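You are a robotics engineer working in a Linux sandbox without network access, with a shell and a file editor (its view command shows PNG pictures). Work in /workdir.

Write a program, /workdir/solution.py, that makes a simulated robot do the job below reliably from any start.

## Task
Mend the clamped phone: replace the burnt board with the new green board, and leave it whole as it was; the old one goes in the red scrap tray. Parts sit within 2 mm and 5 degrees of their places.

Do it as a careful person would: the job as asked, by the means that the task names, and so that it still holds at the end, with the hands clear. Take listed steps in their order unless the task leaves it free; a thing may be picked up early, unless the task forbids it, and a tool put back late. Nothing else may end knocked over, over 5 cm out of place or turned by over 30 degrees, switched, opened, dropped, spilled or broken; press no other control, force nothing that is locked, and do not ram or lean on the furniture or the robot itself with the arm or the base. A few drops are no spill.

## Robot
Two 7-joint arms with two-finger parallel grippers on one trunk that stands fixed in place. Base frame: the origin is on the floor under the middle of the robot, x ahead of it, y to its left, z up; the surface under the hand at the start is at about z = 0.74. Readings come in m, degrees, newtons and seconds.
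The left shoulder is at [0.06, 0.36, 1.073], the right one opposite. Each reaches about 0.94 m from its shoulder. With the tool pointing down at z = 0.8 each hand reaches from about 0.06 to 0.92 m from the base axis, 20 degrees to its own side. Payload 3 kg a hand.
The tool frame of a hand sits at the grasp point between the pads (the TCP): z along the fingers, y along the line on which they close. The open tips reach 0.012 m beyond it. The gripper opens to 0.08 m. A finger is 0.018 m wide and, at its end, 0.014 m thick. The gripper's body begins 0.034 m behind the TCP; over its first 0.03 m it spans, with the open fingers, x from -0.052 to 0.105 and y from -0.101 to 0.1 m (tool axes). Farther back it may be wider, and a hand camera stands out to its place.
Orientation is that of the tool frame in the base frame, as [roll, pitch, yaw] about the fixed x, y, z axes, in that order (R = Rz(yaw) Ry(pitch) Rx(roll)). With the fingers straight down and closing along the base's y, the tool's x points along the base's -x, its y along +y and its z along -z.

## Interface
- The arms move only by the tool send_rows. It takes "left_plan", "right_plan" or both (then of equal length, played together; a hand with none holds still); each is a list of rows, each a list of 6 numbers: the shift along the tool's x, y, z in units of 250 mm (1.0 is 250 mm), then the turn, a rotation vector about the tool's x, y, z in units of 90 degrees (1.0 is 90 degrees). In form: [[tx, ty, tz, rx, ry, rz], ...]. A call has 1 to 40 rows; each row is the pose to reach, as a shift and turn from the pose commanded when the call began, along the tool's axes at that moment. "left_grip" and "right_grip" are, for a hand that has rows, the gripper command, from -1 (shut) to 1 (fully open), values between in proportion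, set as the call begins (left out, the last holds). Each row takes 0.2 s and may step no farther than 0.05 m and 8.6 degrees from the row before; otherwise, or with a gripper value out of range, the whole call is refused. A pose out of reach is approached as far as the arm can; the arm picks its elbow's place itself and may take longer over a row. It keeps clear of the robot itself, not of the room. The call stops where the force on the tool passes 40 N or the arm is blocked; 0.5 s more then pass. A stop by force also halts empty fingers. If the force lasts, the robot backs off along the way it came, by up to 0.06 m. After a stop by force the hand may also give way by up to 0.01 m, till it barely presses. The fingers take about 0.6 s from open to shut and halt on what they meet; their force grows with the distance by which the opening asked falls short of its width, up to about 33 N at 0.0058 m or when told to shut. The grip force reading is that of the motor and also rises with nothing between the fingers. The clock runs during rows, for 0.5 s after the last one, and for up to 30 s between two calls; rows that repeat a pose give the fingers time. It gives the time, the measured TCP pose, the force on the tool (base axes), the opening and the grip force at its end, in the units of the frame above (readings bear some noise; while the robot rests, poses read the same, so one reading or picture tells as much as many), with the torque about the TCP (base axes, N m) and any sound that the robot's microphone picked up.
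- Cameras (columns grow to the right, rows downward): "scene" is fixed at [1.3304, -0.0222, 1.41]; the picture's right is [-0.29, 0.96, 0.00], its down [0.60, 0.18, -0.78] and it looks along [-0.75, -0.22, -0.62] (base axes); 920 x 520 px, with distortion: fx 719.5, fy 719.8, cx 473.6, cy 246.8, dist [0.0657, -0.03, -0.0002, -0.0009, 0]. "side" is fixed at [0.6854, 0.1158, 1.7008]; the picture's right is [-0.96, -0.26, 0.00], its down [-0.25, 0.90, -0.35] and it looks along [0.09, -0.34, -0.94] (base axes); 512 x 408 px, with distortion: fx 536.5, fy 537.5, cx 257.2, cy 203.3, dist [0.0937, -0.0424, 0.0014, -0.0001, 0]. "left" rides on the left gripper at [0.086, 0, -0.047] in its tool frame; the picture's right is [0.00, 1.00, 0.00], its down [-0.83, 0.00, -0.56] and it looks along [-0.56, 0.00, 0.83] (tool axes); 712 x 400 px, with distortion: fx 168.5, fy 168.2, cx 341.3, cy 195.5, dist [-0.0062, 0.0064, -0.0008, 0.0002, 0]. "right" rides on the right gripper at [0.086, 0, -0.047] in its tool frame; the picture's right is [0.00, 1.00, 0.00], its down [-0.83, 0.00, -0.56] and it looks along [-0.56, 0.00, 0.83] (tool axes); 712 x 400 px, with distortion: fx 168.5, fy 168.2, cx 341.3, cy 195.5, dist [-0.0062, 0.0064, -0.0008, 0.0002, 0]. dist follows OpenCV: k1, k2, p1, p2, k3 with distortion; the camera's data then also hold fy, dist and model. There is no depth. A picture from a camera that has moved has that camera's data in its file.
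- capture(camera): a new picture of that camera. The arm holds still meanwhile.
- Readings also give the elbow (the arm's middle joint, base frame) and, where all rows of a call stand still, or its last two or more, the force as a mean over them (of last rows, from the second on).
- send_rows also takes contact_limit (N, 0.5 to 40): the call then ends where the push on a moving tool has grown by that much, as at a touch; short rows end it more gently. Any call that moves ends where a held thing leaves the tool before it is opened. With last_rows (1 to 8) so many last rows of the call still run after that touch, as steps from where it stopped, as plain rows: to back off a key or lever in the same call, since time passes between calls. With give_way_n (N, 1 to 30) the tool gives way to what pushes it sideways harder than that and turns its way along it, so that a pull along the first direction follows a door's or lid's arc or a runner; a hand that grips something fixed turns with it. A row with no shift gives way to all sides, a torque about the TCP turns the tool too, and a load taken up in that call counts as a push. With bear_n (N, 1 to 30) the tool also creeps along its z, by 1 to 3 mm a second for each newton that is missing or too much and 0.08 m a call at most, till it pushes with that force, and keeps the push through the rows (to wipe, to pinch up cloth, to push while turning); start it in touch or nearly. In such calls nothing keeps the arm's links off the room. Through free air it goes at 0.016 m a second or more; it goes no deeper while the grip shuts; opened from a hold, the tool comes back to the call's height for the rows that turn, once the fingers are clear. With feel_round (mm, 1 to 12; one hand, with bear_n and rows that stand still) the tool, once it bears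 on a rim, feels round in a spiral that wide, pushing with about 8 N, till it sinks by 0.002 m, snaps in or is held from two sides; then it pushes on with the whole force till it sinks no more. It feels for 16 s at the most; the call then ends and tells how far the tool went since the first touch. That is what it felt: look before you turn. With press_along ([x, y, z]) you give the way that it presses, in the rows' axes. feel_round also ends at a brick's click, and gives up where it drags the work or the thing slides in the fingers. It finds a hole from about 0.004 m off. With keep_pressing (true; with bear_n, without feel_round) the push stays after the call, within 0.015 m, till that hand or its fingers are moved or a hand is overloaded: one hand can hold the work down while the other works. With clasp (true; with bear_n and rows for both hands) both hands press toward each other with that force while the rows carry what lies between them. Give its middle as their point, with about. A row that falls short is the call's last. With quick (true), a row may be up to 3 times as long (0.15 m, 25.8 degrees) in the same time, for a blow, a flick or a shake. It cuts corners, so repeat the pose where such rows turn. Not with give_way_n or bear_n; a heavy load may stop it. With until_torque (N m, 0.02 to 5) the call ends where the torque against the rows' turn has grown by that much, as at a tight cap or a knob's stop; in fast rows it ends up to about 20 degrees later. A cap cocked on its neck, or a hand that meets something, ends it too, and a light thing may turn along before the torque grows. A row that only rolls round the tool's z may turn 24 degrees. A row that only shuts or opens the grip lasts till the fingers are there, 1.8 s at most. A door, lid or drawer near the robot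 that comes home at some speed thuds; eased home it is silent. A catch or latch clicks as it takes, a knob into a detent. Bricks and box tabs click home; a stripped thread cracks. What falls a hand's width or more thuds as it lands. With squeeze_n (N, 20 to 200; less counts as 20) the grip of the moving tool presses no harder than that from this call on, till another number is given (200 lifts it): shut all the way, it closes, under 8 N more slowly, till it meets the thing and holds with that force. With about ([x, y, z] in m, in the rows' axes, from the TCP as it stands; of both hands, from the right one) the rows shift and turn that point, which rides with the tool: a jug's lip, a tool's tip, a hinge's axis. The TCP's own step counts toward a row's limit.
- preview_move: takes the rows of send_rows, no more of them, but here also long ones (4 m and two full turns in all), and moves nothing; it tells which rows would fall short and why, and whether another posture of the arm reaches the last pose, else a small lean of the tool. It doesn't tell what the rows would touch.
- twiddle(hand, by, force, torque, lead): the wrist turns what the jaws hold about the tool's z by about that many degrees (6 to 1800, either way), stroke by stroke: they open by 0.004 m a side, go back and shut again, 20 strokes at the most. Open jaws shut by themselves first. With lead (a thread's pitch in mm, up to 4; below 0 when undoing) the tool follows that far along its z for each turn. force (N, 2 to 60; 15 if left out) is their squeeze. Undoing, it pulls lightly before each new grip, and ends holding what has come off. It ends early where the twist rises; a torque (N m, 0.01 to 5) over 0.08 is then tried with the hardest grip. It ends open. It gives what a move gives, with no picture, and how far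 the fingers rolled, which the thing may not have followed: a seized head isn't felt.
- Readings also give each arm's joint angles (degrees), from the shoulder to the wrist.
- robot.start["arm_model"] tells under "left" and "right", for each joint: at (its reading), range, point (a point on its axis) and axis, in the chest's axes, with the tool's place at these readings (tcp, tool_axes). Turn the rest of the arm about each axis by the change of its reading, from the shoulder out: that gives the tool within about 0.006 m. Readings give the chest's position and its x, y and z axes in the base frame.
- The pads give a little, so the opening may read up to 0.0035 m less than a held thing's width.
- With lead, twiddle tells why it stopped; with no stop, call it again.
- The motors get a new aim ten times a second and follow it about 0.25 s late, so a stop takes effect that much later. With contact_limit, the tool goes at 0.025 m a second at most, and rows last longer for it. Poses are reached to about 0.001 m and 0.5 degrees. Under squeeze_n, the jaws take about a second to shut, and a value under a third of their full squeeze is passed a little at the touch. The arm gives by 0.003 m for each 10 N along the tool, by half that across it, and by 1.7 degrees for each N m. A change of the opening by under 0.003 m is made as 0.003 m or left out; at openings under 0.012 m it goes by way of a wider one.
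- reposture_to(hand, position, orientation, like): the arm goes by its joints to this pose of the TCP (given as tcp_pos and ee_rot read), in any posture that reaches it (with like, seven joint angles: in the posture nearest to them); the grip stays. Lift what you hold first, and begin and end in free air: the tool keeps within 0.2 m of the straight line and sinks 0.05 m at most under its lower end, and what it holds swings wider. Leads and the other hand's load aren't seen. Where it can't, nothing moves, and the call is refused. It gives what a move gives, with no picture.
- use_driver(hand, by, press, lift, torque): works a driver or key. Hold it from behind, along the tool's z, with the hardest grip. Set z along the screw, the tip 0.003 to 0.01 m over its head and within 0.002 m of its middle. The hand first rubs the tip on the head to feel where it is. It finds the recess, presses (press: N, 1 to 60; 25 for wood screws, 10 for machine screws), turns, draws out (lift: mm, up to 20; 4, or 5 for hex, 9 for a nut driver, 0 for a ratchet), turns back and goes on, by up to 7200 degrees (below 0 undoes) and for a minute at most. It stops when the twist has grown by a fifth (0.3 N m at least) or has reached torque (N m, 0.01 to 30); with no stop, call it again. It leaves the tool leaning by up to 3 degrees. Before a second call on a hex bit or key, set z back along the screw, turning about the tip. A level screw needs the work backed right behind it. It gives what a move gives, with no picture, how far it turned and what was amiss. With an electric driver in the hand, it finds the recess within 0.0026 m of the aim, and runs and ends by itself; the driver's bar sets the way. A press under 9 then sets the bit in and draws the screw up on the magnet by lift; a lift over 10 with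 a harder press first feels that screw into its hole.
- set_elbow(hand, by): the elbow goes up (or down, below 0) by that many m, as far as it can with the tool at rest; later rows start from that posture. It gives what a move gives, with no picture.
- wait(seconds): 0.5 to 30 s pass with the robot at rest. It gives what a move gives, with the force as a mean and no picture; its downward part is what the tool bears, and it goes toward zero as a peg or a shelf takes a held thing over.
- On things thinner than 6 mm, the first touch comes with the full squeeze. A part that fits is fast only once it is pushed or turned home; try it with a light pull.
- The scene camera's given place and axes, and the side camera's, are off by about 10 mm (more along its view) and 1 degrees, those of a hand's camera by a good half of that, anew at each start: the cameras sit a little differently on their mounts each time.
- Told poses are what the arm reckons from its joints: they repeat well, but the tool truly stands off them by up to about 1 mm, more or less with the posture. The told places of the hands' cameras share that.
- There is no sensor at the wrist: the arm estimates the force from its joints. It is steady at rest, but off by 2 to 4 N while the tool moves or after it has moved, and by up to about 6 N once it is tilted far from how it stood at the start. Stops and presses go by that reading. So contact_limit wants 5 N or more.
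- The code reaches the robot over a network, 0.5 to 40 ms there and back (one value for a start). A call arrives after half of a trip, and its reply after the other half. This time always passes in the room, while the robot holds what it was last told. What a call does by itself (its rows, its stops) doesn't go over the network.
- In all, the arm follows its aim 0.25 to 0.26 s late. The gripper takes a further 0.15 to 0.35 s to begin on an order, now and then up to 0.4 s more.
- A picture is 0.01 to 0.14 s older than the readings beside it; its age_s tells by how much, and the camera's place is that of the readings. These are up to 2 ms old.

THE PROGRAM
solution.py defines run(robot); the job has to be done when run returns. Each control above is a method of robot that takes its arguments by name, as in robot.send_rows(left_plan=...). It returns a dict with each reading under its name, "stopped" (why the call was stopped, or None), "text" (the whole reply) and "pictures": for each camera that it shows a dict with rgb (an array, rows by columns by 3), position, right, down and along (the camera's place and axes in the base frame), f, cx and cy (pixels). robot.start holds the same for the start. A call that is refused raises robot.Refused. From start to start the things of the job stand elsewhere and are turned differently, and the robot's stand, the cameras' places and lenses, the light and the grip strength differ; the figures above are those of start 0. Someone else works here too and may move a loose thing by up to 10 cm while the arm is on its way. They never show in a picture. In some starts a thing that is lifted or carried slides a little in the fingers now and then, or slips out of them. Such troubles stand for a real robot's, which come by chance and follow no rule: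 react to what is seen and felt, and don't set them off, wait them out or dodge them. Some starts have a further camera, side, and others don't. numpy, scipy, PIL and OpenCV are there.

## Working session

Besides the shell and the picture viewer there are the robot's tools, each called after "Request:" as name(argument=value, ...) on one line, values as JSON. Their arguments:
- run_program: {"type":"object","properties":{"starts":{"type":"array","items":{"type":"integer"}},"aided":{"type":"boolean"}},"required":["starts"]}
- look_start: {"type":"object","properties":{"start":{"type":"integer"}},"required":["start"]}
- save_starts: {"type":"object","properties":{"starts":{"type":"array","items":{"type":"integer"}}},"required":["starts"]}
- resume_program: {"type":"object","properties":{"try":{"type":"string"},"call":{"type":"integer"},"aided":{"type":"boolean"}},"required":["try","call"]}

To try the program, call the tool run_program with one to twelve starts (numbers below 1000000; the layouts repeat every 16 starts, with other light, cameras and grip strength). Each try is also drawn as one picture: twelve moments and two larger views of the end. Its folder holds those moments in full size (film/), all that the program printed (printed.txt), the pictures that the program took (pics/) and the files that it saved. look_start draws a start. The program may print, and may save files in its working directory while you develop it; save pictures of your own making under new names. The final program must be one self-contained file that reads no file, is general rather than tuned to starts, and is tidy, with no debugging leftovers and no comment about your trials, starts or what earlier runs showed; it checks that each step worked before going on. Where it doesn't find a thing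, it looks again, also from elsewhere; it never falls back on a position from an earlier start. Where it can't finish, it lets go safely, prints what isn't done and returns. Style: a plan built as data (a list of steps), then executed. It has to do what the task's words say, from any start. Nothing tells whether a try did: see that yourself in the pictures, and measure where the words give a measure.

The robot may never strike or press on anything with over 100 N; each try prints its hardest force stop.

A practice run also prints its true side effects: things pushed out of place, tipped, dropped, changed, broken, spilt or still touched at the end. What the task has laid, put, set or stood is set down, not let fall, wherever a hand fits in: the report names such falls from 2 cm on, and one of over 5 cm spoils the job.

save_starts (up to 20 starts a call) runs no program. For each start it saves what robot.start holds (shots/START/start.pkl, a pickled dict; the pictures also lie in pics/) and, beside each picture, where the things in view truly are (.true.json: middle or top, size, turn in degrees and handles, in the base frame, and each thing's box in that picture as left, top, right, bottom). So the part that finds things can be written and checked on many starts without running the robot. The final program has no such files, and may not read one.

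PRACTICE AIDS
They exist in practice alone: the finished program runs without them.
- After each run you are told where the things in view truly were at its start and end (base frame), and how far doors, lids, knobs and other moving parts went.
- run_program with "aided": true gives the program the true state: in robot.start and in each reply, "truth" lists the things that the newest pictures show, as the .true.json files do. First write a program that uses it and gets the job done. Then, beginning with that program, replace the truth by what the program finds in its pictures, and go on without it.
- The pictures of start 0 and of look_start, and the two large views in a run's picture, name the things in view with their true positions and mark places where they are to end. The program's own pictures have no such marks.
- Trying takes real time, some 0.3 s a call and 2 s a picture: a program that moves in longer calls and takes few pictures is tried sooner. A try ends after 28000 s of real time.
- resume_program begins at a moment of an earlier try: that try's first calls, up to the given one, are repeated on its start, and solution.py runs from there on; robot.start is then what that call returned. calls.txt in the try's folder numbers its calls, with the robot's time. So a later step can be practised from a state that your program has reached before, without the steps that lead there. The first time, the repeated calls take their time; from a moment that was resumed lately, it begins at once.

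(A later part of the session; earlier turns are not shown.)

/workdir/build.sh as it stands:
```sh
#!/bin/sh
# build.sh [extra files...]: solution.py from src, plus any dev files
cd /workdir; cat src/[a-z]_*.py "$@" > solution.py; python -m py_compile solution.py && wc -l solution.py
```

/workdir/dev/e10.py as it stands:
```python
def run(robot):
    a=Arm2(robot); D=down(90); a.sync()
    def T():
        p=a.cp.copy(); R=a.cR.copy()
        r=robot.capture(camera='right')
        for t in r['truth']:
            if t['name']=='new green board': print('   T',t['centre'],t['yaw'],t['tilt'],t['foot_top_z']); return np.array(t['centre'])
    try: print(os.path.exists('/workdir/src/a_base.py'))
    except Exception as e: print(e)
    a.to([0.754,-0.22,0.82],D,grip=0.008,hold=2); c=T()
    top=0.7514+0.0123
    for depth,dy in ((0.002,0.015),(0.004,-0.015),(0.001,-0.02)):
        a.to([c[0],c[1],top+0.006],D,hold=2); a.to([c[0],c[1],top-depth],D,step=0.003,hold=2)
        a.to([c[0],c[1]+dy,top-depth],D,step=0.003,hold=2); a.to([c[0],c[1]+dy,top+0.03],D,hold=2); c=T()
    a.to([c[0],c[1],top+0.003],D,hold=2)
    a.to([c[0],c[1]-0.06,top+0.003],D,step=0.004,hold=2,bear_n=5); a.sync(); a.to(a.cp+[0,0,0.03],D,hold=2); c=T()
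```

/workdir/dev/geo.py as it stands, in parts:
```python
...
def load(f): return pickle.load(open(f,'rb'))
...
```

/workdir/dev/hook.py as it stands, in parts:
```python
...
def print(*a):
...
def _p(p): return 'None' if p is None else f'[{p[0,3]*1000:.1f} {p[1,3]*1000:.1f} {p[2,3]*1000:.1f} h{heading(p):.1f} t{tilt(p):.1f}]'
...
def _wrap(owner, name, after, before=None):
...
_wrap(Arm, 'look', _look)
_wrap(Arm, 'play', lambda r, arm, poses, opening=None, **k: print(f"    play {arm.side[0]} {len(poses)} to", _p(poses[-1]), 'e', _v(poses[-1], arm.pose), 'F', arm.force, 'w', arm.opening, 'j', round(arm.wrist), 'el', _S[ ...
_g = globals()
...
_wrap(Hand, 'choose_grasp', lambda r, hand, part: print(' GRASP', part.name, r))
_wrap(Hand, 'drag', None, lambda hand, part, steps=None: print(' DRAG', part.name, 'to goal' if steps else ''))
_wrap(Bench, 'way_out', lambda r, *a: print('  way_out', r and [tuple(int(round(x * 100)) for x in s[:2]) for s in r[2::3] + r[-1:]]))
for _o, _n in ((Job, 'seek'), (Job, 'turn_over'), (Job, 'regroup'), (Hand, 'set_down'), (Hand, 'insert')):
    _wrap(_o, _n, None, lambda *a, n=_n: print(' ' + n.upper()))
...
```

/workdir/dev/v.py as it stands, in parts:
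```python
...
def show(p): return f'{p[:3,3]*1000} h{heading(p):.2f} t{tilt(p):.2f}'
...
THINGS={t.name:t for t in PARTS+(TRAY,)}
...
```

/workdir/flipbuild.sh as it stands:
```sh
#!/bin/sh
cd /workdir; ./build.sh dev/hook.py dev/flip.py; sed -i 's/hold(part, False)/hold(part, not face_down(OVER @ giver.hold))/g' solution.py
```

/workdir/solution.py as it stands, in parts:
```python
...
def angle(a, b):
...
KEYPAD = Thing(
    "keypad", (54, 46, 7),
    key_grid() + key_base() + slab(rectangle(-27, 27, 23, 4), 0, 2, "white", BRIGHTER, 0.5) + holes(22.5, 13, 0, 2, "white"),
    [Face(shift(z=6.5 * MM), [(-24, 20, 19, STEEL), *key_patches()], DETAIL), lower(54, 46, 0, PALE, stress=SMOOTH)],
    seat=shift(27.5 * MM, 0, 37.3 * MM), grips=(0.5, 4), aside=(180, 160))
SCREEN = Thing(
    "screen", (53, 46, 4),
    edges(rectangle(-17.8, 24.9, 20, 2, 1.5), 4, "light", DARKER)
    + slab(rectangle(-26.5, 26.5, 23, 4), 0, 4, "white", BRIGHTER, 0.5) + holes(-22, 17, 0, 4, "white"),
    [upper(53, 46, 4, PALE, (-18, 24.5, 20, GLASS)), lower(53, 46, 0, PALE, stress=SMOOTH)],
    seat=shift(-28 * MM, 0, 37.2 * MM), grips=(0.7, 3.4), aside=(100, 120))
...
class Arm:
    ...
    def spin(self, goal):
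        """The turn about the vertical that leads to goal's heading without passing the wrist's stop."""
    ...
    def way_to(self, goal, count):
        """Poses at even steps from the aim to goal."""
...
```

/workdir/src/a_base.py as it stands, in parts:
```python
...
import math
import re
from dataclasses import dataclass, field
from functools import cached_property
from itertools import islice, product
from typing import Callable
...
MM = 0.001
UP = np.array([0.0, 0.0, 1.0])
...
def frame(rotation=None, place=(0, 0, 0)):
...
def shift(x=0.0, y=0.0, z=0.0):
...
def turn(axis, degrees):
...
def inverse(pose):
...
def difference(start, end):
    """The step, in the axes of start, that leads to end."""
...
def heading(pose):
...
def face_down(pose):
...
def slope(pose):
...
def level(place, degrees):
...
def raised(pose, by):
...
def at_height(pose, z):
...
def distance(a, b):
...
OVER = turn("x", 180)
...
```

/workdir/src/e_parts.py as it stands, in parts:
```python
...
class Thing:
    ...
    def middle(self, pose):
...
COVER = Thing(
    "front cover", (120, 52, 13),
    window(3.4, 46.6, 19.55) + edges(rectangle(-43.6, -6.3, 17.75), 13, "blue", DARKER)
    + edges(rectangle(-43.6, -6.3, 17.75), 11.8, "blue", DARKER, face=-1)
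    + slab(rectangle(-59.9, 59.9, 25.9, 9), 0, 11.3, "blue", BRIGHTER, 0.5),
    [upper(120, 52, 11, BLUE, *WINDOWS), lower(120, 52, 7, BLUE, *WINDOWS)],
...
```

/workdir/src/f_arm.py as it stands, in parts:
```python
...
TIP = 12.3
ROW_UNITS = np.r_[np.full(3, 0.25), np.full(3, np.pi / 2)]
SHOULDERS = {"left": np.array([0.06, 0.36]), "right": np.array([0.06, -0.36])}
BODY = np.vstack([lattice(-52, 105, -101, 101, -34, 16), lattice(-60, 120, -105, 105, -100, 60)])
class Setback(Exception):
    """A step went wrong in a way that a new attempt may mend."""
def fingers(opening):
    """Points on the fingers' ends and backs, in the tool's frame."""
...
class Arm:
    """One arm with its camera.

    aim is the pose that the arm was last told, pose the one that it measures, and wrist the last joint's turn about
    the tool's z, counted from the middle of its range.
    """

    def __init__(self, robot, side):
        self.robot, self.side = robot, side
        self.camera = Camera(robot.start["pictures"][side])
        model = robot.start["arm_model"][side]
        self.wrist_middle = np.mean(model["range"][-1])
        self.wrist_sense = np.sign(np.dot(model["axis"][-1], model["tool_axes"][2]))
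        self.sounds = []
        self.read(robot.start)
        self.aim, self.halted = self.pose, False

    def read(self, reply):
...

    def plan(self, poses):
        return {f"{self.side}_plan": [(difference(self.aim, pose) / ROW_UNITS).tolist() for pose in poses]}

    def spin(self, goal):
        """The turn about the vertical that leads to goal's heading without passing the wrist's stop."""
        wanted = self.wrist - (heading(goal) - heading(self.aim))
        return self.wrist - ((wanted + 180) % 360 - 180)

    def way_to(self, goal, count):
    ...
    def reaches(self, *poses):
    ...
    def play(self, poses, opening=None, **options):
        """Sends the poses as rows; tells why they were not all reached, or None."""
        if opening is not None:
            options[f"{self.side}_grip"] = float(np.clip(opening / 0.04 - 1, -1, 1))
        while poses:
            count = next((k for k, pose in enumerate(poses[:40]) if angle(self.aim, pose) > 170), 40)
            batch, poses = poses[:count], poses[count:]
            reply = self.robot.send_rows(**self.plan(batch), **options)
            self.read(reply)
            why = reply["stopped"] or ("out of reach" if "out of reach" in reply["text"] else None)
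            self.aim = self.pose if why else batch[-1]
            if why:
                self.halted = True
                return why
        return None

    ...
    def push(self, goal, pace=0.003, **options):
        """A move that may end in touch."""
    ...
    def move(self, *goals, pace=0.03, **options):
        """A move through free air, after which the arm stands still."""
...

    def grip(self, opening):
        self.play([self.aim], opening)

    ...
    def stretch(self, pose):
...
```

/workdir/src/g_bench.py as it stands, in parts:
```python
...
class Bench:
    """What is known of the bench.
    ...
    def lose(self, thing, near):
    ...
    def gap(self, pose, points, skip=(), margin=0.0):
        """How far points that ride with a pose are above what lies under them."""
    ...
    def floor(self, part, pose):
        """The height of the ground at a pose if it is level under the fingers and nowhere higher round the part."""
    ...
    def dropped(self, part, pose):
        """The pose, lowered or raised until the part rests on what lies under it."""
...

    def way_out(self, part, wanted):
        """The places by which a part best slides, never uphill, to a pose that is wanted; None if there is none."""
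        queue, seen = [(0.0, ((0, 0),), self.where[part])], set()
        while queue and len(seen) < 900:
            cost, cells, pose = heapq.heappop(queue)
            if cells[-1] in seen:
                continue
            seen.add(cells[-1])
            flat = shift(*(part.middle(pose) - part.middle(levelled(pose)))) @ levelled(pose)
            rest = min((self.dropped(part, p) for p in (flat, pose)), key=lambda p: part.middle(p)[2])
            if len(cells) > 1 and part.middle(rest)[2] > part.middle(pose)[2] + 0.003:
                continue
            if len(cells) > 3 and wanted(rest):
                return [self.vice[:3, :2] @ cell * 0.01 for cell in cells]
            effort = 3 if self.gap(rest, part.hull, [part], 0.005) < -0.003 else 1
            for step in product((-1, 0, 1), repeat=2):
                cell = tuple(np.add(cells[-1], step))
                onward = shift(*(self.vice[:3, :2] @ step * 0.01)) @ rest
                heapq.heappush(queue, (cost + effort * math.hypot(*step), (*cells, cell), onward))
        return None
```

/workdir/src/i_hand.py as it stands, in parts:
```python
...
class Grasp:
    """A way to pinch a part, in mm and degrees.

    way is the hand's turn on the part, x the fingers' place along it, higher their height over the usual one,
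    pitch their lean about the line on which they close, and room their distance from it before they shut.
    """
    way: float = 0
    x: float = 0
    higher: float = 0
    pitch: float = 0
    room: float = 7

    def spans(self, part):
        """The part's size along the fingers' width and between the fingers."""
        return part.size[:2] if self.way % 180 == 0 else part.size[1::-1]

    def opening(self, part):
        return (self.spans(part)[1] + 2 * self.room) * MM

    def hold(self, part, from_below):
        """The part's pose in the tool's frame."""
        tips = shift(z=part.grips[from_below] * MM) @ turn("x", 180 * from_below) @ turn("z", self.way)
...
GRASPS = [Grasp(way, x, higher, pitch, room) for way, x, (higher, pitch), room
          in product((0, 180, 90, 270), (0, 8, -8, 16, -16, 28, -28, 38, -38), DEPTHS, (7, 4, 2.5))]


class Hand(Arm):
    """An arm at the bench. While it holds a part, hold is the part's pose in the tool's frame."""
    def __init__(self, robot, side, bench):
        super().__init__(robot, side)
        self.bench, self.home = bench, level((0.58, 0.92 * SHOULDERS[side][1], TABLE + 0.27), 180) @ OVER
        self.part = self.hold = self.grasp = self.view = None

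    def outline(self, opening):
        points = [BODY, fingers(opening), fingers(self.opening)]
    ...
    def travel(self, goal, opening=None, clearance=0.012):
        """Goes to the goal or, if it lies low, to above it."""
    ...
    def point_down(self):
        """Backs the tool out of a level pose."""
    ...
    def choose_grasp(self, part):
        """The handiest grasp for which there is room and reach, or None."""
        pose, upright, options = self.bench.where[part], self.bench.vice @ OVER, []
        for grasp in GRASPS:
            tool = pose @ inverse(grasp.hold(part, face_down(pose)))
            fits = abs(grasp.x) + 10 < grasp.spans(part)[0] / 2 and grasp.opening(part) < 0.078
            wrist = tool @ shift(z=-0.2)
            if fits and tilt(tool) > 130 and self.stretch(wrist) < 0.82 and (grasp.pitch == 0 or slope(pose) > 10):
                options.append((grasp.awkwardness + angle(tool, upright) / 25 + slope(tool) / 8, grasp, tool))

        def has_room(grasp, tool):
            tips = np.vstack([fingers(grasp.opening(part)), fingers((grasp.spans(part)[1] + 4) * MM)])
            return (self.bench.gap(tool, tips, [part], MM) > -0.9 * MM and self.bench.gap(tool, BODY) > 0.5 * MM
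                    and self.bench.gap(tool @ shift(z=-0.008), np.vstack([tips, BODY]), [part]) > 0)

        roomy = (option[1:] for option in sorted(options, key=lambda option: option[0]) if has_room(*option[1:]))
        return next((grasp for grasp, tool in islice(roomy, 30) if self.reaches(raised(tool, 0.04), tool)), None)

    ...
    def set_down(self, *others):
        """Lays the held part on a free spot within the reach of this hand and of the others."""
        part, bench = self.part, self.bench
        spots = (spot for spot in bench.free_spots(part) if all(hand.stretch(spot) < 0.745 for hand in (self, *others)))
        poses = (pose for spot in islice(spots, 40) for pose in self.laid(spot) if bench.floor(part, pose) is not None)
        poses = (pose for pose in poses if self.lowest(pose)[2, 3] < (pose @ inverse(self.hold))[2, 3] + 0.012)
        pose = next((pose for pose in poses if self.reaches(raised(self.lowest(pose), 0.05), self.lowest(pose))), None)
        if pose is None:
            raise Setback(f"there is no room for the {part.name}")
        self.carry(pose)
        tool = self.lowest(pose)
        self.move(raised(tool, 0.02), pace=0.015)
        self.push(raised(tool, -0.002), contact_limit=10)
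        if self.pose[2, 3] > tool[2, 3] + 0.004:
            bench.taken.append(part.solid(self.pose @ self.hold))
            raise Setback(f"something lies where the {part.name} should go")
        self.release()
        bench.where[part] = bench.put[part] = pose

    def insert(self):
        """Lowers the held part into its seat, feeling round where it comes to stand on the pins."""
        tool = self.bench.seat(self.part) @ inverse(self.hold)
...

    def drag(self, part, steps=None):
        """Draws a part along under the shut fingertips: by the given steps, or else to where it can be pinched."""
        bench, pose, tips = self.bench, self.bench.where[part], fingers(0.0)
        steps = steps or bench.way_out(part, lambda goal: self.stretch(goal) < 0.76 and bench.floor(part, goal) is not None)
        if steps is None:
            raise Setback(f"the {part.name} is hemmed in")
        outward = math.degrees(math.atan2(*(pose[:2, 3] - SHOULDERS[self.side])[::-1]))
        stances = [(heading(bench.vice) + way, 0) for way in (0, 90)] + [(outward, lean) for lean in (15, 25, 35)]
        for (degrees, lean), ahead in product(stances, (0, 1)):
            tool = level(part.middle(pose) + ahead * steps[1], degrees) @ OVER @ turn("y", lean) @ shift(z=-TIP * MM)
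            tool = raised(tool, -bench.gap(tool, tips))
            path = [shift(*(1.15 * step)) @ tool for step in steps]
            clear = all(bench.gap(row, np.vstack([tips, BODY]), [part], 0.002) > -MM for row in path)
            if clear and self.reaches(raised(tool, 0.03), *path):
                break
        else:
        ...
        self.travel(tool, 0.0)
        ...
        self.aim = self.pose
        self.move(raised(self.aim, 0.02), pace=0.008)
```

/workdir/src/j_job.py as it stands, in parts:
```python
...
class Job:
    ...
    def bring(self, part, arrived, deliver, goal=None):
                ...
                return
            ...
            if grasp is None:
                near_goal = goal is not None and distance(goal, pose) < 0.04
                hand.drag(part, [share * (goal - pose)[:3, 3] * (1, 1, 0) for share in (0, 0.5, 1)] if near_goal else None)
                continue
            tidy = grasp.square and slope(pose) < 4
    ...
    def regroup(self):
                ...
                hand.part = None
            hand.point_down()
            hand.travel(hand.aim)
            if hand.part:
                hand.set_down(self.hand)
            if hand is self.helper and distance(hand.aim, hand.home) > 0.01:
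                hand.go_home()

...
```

View /workdir/v.png

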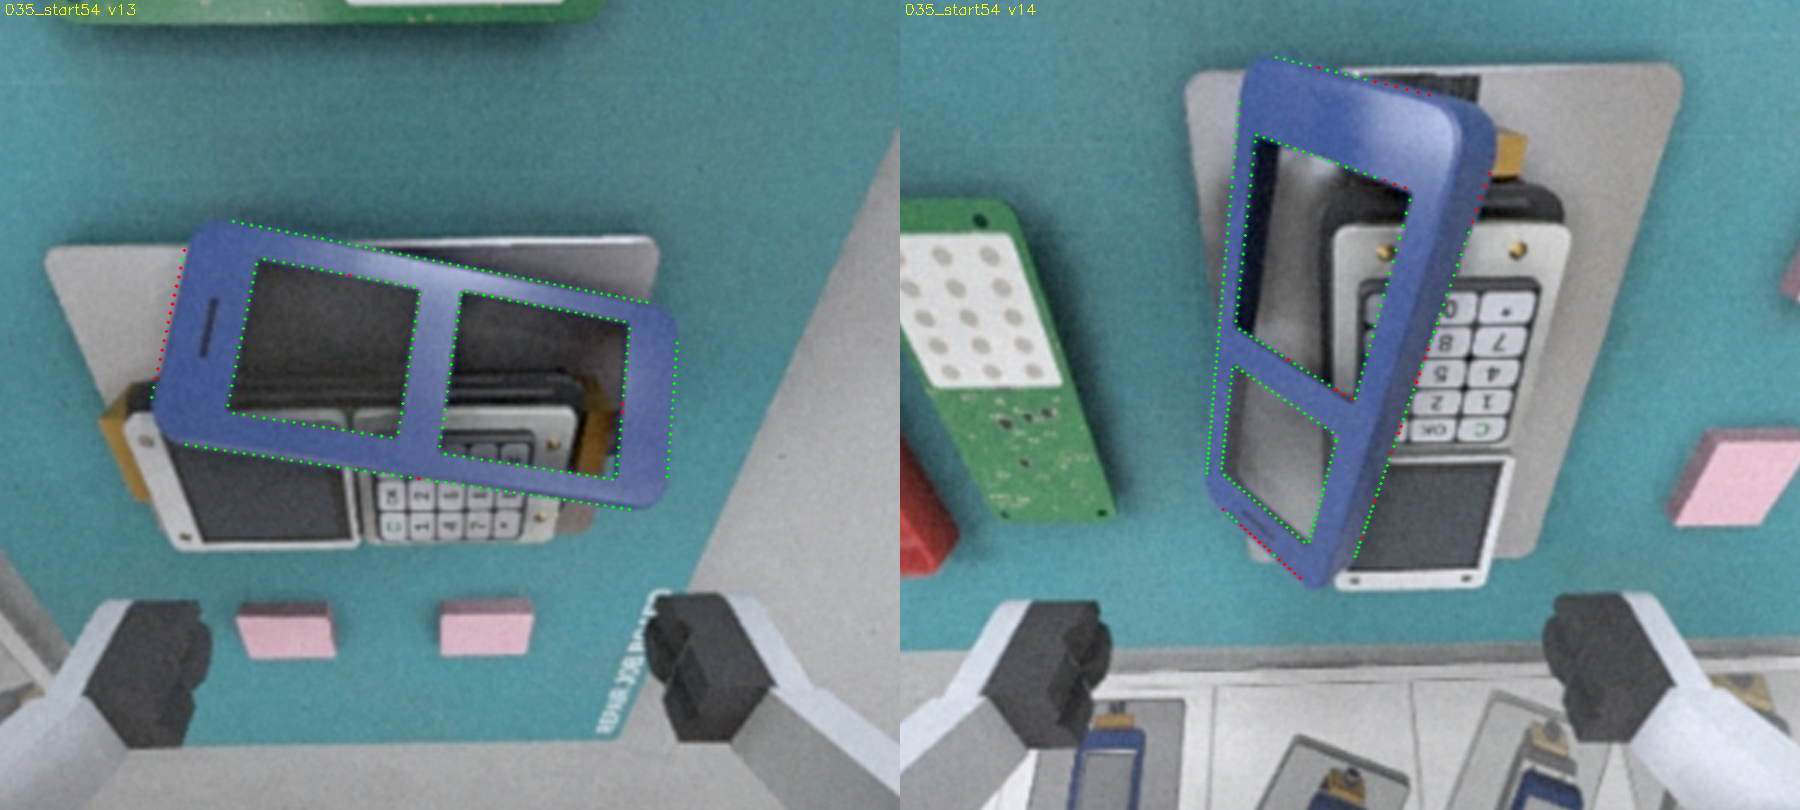

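```bash
cd /workdir && cp -r src old/src3 && python3 - <<'E'
import re
def sub(f,a,b):
    s=open(f).read(); assert s.count(a)==1,(f,a,s.count(a)); open(f,'w').write(s.replace(a,b))
sub('src/a_base.py','import re\n','import re\nfrom contextlib import suppress\n')
f='src/f_arm.py'
sub(f,'''    def plan(self, poses):
        return {f"{self.side}_plan": [(difference(self.aim, pose) / ROW_UNITS).tolist() for pose in poses]}
''','''    def plan(self, poses):
        """The poses as rows; a turn that passes half a circle goes on counting."""
        steps = [difference(self.aim, pose) for pose in poses]
        for before, step in zip(steps, steps[1:]):
            if np.linalg.norm(step[3:] - before[3:]) > np.pi:
                step[3:] *= 1 - 2 * np.pi / np.linalg.norm(step[3:])
        return {f"{self.side}_plan": [(step / ROW_UNITS).tolist() for step in steps]}
''')
sub(f,'''        self.aim, self.halted = self.pose, False
''','''        self.aim, self.halted, self.strained = self.pose, False, False
''')
sub(f,'''                self.halted = True
''','''                self.halted = True
                self.strained |= "reach" in why or "blocked" in why
''')
sub(f,'''    def grip(self, opening):
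''','''    def straighten(self):
        """Brings the arm, high over the bench, back into a posture like the one that it started in."""
        place = [0.6, 0.4 * SHOULDERS[self.side][1], 1.0]
        self.play(self.rows([raised(self.aim, 0.06), frame(self.aim[:3, :3], place)], 0.03))
        with suppress(self.robot.Refused):
            like = list(self.robot.start[f"{self.side}_joint angles"])
            self.read(self.robot.reposture_to(hand=self.side, position=place, orientation=[180, 0, 180], like=like))
        self.aim, self.halted, self.strained = self.pose, True, False

    def grip(self, opening):
''')
sub(f,'''    the tool's z, counted from the middle of its range.
''','''    the tool's z, counted from the middle of its range. strained means that its posture has kept it from a move.
''')
f='src/g_bench.py'
sub(f,'''    def way_out(self, part, wanted):
        """The places by which a part best slides, never uphill, to a pose that is wanted; None if there is none."""
        queue, seen = [(0.0, ((0, 0),), self.where[part])], set()
''','''    def ways_out(self, part, wanted):
        """Ways by which a part slides, never uphill, to poses that are wanted and lie well apart; the easiest first."""
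        queue, seen, ends = [(0.0, ((0, 0),), self.dropped(part, self.where[part]))], set(), []
''')
sub(f,'''            if len(cells) > 3 and wanted(rest):
                return [self.vice[:3, :2] @ cell * 0.01 for cell in cells]
''','''            if len(cells) > 3 and all(distance(rest, end) > 0.05 for end in ends) and wanted(rest):
                ends.append(rest)
                yield [self.vice[:3, :2] @ cell * 0.01 for cell in cells]
''')
sub(f,'''onward))
        return None
''','''onward))
''')
f='src/i_hand.py'
sub(f,'''    pitch their lean about the line on which they close, and room their distance from it before they shut.
''','''    pitch their lean about the line on which they close, and room their distance from it before they shut.
    bar is the size of the piece that is pinched, where that is not the whole part.
''')
sub(f,'''    room: float = 7

''','''    room: float = 7
    bar: tuple = ()

''')
sub(f,'''        return part.size[:2] if self.way % 180 == 0 else part.size[1::-1]''','''        return self.bar or (part.size[:2] if self.way % 180 == 0 else part.size[1::-1])''')
sub(f,'''DEPTHS, (7, 4, 2.5))]
''','''DEPTHS, (7, 4, 2.5))]
THROUGH_WINDOWS = [Grasp(way, 0, higher, pitch, bar=(36, 9.7))
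                   for way, higher, pitch in product((90, 270), (0, 2, 4), (0, -15, 15, -30, 30))]
''')
sub(f,'''        for grasp in GRASPS:
''','''        for grasp in GRASPS + (THROUGH_WINDOWS if part is COVER and not face_down(pose) else []):
''')
sub(f,'''        self.part = self.hold = self.grasp = self.view = None
''','''        self.part = self.hold = self.grasp = self.view = None
        self.drags = []
''')
sub(f,'''        bench.where[part] = bench.put[part] = pose
''','''        bench.where[part] = bench.put[part] = pose
        if slope(tool) > 20:
            self.straighten()
''')
s=open(f).read(); i=s.index('    def drag(')
s=s[:i]+'''    def drag_path(self, part, steps):
        """The tool's poses for drawing a part by the steps, in a stance for which there is room and reach, or None."""
        bench, pose, tips = self.bench, self.bench.where[part], fingers(0.0)
        outward = math.degrees(math.atan2(*(pose[:2, 3] - SHOULDERS[self.side])[::-1]))
        stances = [(heading(bench.vice) + way, 0) for way in (0, 90)] + [(outward, lean) for lean in (15, 25, 35)]
        for (degrees, lean), ahead in product(stances, (0, 1)):
            tool = level(part.middle(pose) + ahead * steps[1], degrees) @ OVER @ turn("y", lean) @ shift(z=-TIP * MM)
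            path = [shift(*(1.15 * step)) @ raised(tool, -bench.gap(tool, tips)) for step in steps]
            clear = all(bench.gap(row, np.vstack([tips, BODY]), [part], 0.002) > -MM for row in path)
            if clear and self.reaches(raised(path[0], 0.03), *path[:39]):
                return path
        return None

    def drag(self, part, goal=None):
        """Draws a part along under the shut fingertips: to a goal close by, or else to where it can be pinched.

        A way that has already been tried from the same place is left out.
        """
        bench, pose = self.bench, self.bench.where[part]
        ways = bench.ways_out(part, lambda end: self.stretch(end) < 0.76 and bench.floor(part, end) is not None)
        if goal is not None and distance(goal, pose) < 0.04:
            ways = chain([[share * (goal - pose)[:3, 3] * (1, 1, 0) for share in (0, 0.5, 1)]], ways)
        for steps in ways:
            end = shift(*steps[-1]) @ pose
            tried = any(distance(pose, old) < 0.008 and distance(end, old_end) < 0.03 for old, old_end in self.drags)
            path = None if tried else self.drag_path(part, steps)
            if path:
                break
        else:
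            raise Setback(f"the fingers can't get at the {part.name}")
        self.travel(path[0], 0.0)
        self.push(raised(path[0], -0.016), contact_limit=6)
        self.drags.append((pose, end))
        bench.lose(part, end)
        rows = self.rows([at_height(row, self.aim[2, 3]) for row in path], 0.008)
        self.play(rows[:40], bear_n=6, press_along=(-UP @ self.aim[:3, :3]).tolist())
        self.aim = self.pose
        self.move(raised(self.aim, 0.02), pace=0.008)
        self.strained |= slope(self.aim) > 20
'''
s=s.replace('''        self.move(raised(self.aim, 0.02), pace=0.008)
        self.strained |= slope(self.aim) > 20
''','''        self.move(raised(self.aim, 0.02), pace=0.008)
        if slope(self.aim) > 20:
            self.straighten()
''')
open(f,'w').write(s)
sub('src/a_base.py','import islice','import chain, islice')
f='src/j_job.py'
sub(f,'''                near_goal = goal is not None and distance(goal, pose) < 0.04
                hand.drag(part, [share * (goal - pose)[:3, 3] * (1, 1, 0) for share in (0, 0.5, 1)] if near_goal else None)
''','''                hand.drag(part, goal)
''')
sub(f,'''            hand.point_down()
            hand.travel(hand.aim)
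            if hand.part:
''','''            hand.point_down()
            if hand.strained:
                hand.straighten()
            hand.travel(hand.aim)
            if hand.part:
''')
f='dev/hook.py'
sub(f,'''lambda hand, part, steps=None: print(' DRAG', part.name, 'to goal' if steps else ''))''','''lambda hand, part, goal=None: print(' DRAG', part.name))''')
sub(f,'''_wrap(Bench, 'way_out', lambda r, *a: print('  way_out', r and [tuple(int(round(x * 100)) for x in s[:2]) for s in r[2::3] + r[-1:]]))''','''_wrap(Hand, 'drag_path', lambda r, hand, part, st: print('  way', [tuple(int(round(x * 100)) for x in s[:2]) for s in st[2::3] + st[-1:]], r and _p(r[0])))''')
sub(f,'''(Hand, 'insert')):''','''(Hand, 'insert'), (Arm, 'straighten')):''')
sub(f,'''round(arm.wrist), 'el',''','''np.round(_S['reply'][arm.side + '_joint angles']).astype(int).tolist(), 'el',''')
E
cat > t7.py <<'E'
exec(open('/workdir/dev/v.py').read())
import time
def fake(b):
    h=Hand.__new__(Hand); h.bench=b; h.side='right'; h.reaches=lambda *p: True; h.drags=[]; return h
if __name__=='__main__':
    vice,where,pose=pickle.load(open('/tmp/c54.pkl','rb')); b=Bench(); b.vice=vice; b.where={THINGS[k]:p for k,p in where.items()}; b.where[COVER]=pose
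    h=fake(b); t=time.time(); g=h.choose_grasp(COVER); print(g,time.time()-t, g and show(pose@inverse(g.hold(COVER,False))))
E
python3 t7.py
```

```text
None 0.5493600368499756 None
```

```bash
cd /workdir && cat > t8.py <<'E'
__name__='x'; exec(open('/workdir/t7.py').read())
vice,where,pose=pickle.load(open('/tmp/c54.pkl','rb')); b=Bench(); b.vice=vice; b.where={THINGS[k]:p for k,p in where.items()}; b.where[COVER]=pose
h=fake(b); part=COVER
for g in THROUGH_WINDOWS+[Grasp(90,x,hi,p,bar=(36,9.7)) for x in (-8,8) for hi in (2,4) for p in (0,15,-15,30,-30)]:
    if g.way!=90: continue
    tool=pose@inverse(g.hold(part,False)); tips=np.vstack([fingers(g.opening(part)),fingers(0.0137)])
    print(g.x,g.higher,g.pitch,show(tool),round(h.stretch(tool@shift(z=-.2)),3),[round(1000*x,1) for x in (b.gap(tool,tips,[part],MM),b.gap(tool,BODY),b.gap(tool@shift(z=-.008),np.vstack([tips,BODY]),[part]))])
E
python3 t8.py
```

```text
0 0 0 [ 798.9  -181.86  786.01] h168.18 t138.57 0.642 [-14.8, -17.4, -11.2]
0 0 -15 [ 799.99 -182.1   789.55] h168.29 t153.57 0.681 [-11.1, 14.0, -1.9]
0 0 15 [ 795.32 -181.12  785.34] h168.01 t123.57 0.61 [-9.3, -43.0, -38.4]
0 0 -30 [ 801.56 -182.43  792.22] h168.37 t168.57 0.726 [-10.6, 31.7, -1.9]
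0 0 30 [ 792.53 -180.54  784.08] h167.59 t108.58 0.588 [-2.9, -64.3, -61.7]
0 2 0 [ 797.6  -181.6   787.51] h168.18 t138.57 0.641 [-10.4, -15.8, -9.7]
0 2 -15 [ 798.7  -181.84  791.05] h168.29 t153.57 0.68 [-9.6, 15.6, -0.4]
0 2 15 [ 794.02 -180.86  786.84] h168.01 t123.57 0.609 [-7.8, -41.5, -36.9]
0 2 -30 [ 800.26 -182.17  793.72] h168.37 t168.57 0.725 [-9.0, 34.4, -0.3]
0 2 30 [ 791.23 -180.28  785.58] h167.59 t108.58 0.587 [8.6, -62.8, -60.2]
0 4 0 [ 796.3  -181.34  789.01] h168.18 t138.57 0.64 [-8.8, -14.3, -8.2]
0 4 -15 [ 797.4  -181.58  792.55] h168.29 t153.57 0.679 [-8.0, 17.1, 1.1]
0 4 15 [ 792.73 -180.6   788.34] h168.01 t123.57 0.608 [-2.6, -39.9, -35.3]
0 4 -30 [ 798.96 -181.92  795.22] h168.37 t168.57 0.724 [-6.7, 37.1, 1.2]
0 4 30 [ 789.94 -180.03  787.08] h167.59 t108.58 0.586 [10.2, -61.3, -58.7]
-8 2 0 [ 803.47 -182.83  792.8 ] h168.18 t138.57 0.646 [-11.0, -10.7, -4.6]
-8 2 15 [ 799.89 -182.09  792.13] h168.01 t123.57 0.614 [-10.0, -36.2, -31.8]
-8 2 -15 [ 804.57 -183.07  796.34] h168.29 t153.57 0.685 [-8.2, 20.7, 2.9]
-8 2 30 [ 797.11 -181.51  790.87] h167.59 t108.58 0.592 [-8.9, -58.2, -54.9]
-8 2 -30 [ 806.13 -183.4   799.01] h168.37 t168.57 0.731 [-4.7, 34.7, 3.2]
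-8 4 0 [ 802.17 -182.57  794.3 ] h168.18 t138.57 0.645 [-9.5, -9.2, -3.0]
-8 4 15 [ 798.6  -181.83  793.63] h168.01 t123.57 0.613 [-8.5, -34.7, -30.2]
-8 4 -15 [ 803.27 -182.81  797.84] h168.29 t153.57 0.684 [-4.8, 22.2, 4.4]
-8 4 30 [ 795.81 -181.26  792.37] h167.59 t108.58 0.591 [-7.4, -56.0, -53.4]
-8 4 -30 [ 804.84 -183.14  800.51] h168.37 t168.57 0.729 [-3.1, 37.1, 5.5]
8 2 0 [ 791.73 -180.37  782.22] h168.18 t138.57 0.636 [-12.6, -21.0, -23.4]
8 2 15 [ 788.15 -179.63  781.54] h168.01 t123.57 0.604 [5.0, -46.6, -42.1]
8 2 -15 [ 792.82 -180.61  785.76] h168.29 t153.57 0.675 [-12.8, 1.9, 9.1]
8 2 30 [ 785.36 -179.06  780.29] h167.59 t108.58 0.582 [11.1, -68.1, -65.5]
8 2 -30 [ 794.39 -180.95  788.43] h168.37 t168.57 0.72 [0.8, 31.1, 8.7]
8 4 0 [ 790.43 -180.11  783.72] h168.18 t138.57 0.635 [3.1, -19.5, -21.9]
8 4 15 [ 786.85 -179.38  783.04] h168.01 t123.57 0.603 [12.0, -45.1, -40.5]
8 4 -15 [ 791.53 -180.35  787.26] h168.29 t153.57 0.673 [2.9, 3.4, 10.6]
8 4 30 [ 784.07 -178.8   781.79] h167.59 t108.58 0.581 [12.6, -66.6, -64.0]
8 4 -30 [ 793.09 -180.69  789.93] h168.37 t168.57 0.719 [2.4, 31.1, 27.2]
```

```bash
cd /workdir && python3 - <<'E'
def sub(f,a,b):
    s=open(f).read(); assert s.count(a)==1,(f,a,s.count(a)); open(f,'w').write(s.replace(a,b))
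sub('src/i_hand.py','''THROUGH_WINDOWS = [Grasp(way, 0, higher, pitch, bar=(36, 9.7))
                   for way, higher, pitch in product((90, 270), (0, 2, 4), (0, -15, 15, -30, 30))]''','''THROUGH_WINDOWS = [Grasp(way, x, higher, pitch, bar=(36, 9.7))
                   for way, x, higher, pitch in product((90, 270), (0, 7, -7), (1, 4), (0, -15, 15, -30, 30))]''')
E
python3 t7.py
cat > dev/drops.py <<'E'

# ---- dev: let parts go at random points of a carry
_rng = np.random.default_rng(int(np.abs(np.array(_time.time() * 1000)) % 2**31))
_S['drops'] = {}
_travel = Hand.travel
def _dropping(self, goal, opening=None, clearance=0.012):
    n = _S['drops']
    if self.part and self.camera.calibrated and distance(self.aim, goal) > 0.06 and sum(n.values()) < 5 and n.get(self.part, 0) < 2 and _rng.random() < (0.3 if self.part in (SCREEN, KEYPAD) else 0.55):
        count = math.ceil(max(1, distance(self.aim, goal) / 0.01, abs(self.spin(goal)) / 6, angle(self.aim, goal) / 6))
        route = self.bench.route(self.way_to(goal, count), self.outline(self.opening), clearance)
        near = np.array([np.linalg.norm((r[:2, 3] - self.bench.vice[:2, 3])) for r in route])
        w = np.where((near < 0.11) & (near > 0.015), 3.0, 1.0); k = _rng.choice(len(route), p=w / w.sum())
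        self.move(*route[:k + 1:2], route[k])
        n[self.part] = n.get(self.part, 0) + 1; print('DROP', self.part.name, _p(self.pose @ self.hold))
        self.play([self.aim], self.opening + 0.008)
        raise Setback('dropped ' + self.part.name)
    return _travel(self, goal, opening, clearance)
Hand.travel = _dropping
E
./build.sh dev/hook.py dev/drops.py; wc -l solution.py
```

```text
Grasp(way=90, x=7, higher=4, pitch=-30, room=7, bar=(36, 9.7)) 0.18045544624328613 [ 793.83 -180.84  790.59] h168.37 t168.57
1716 solution.py
1716 solution.py
```

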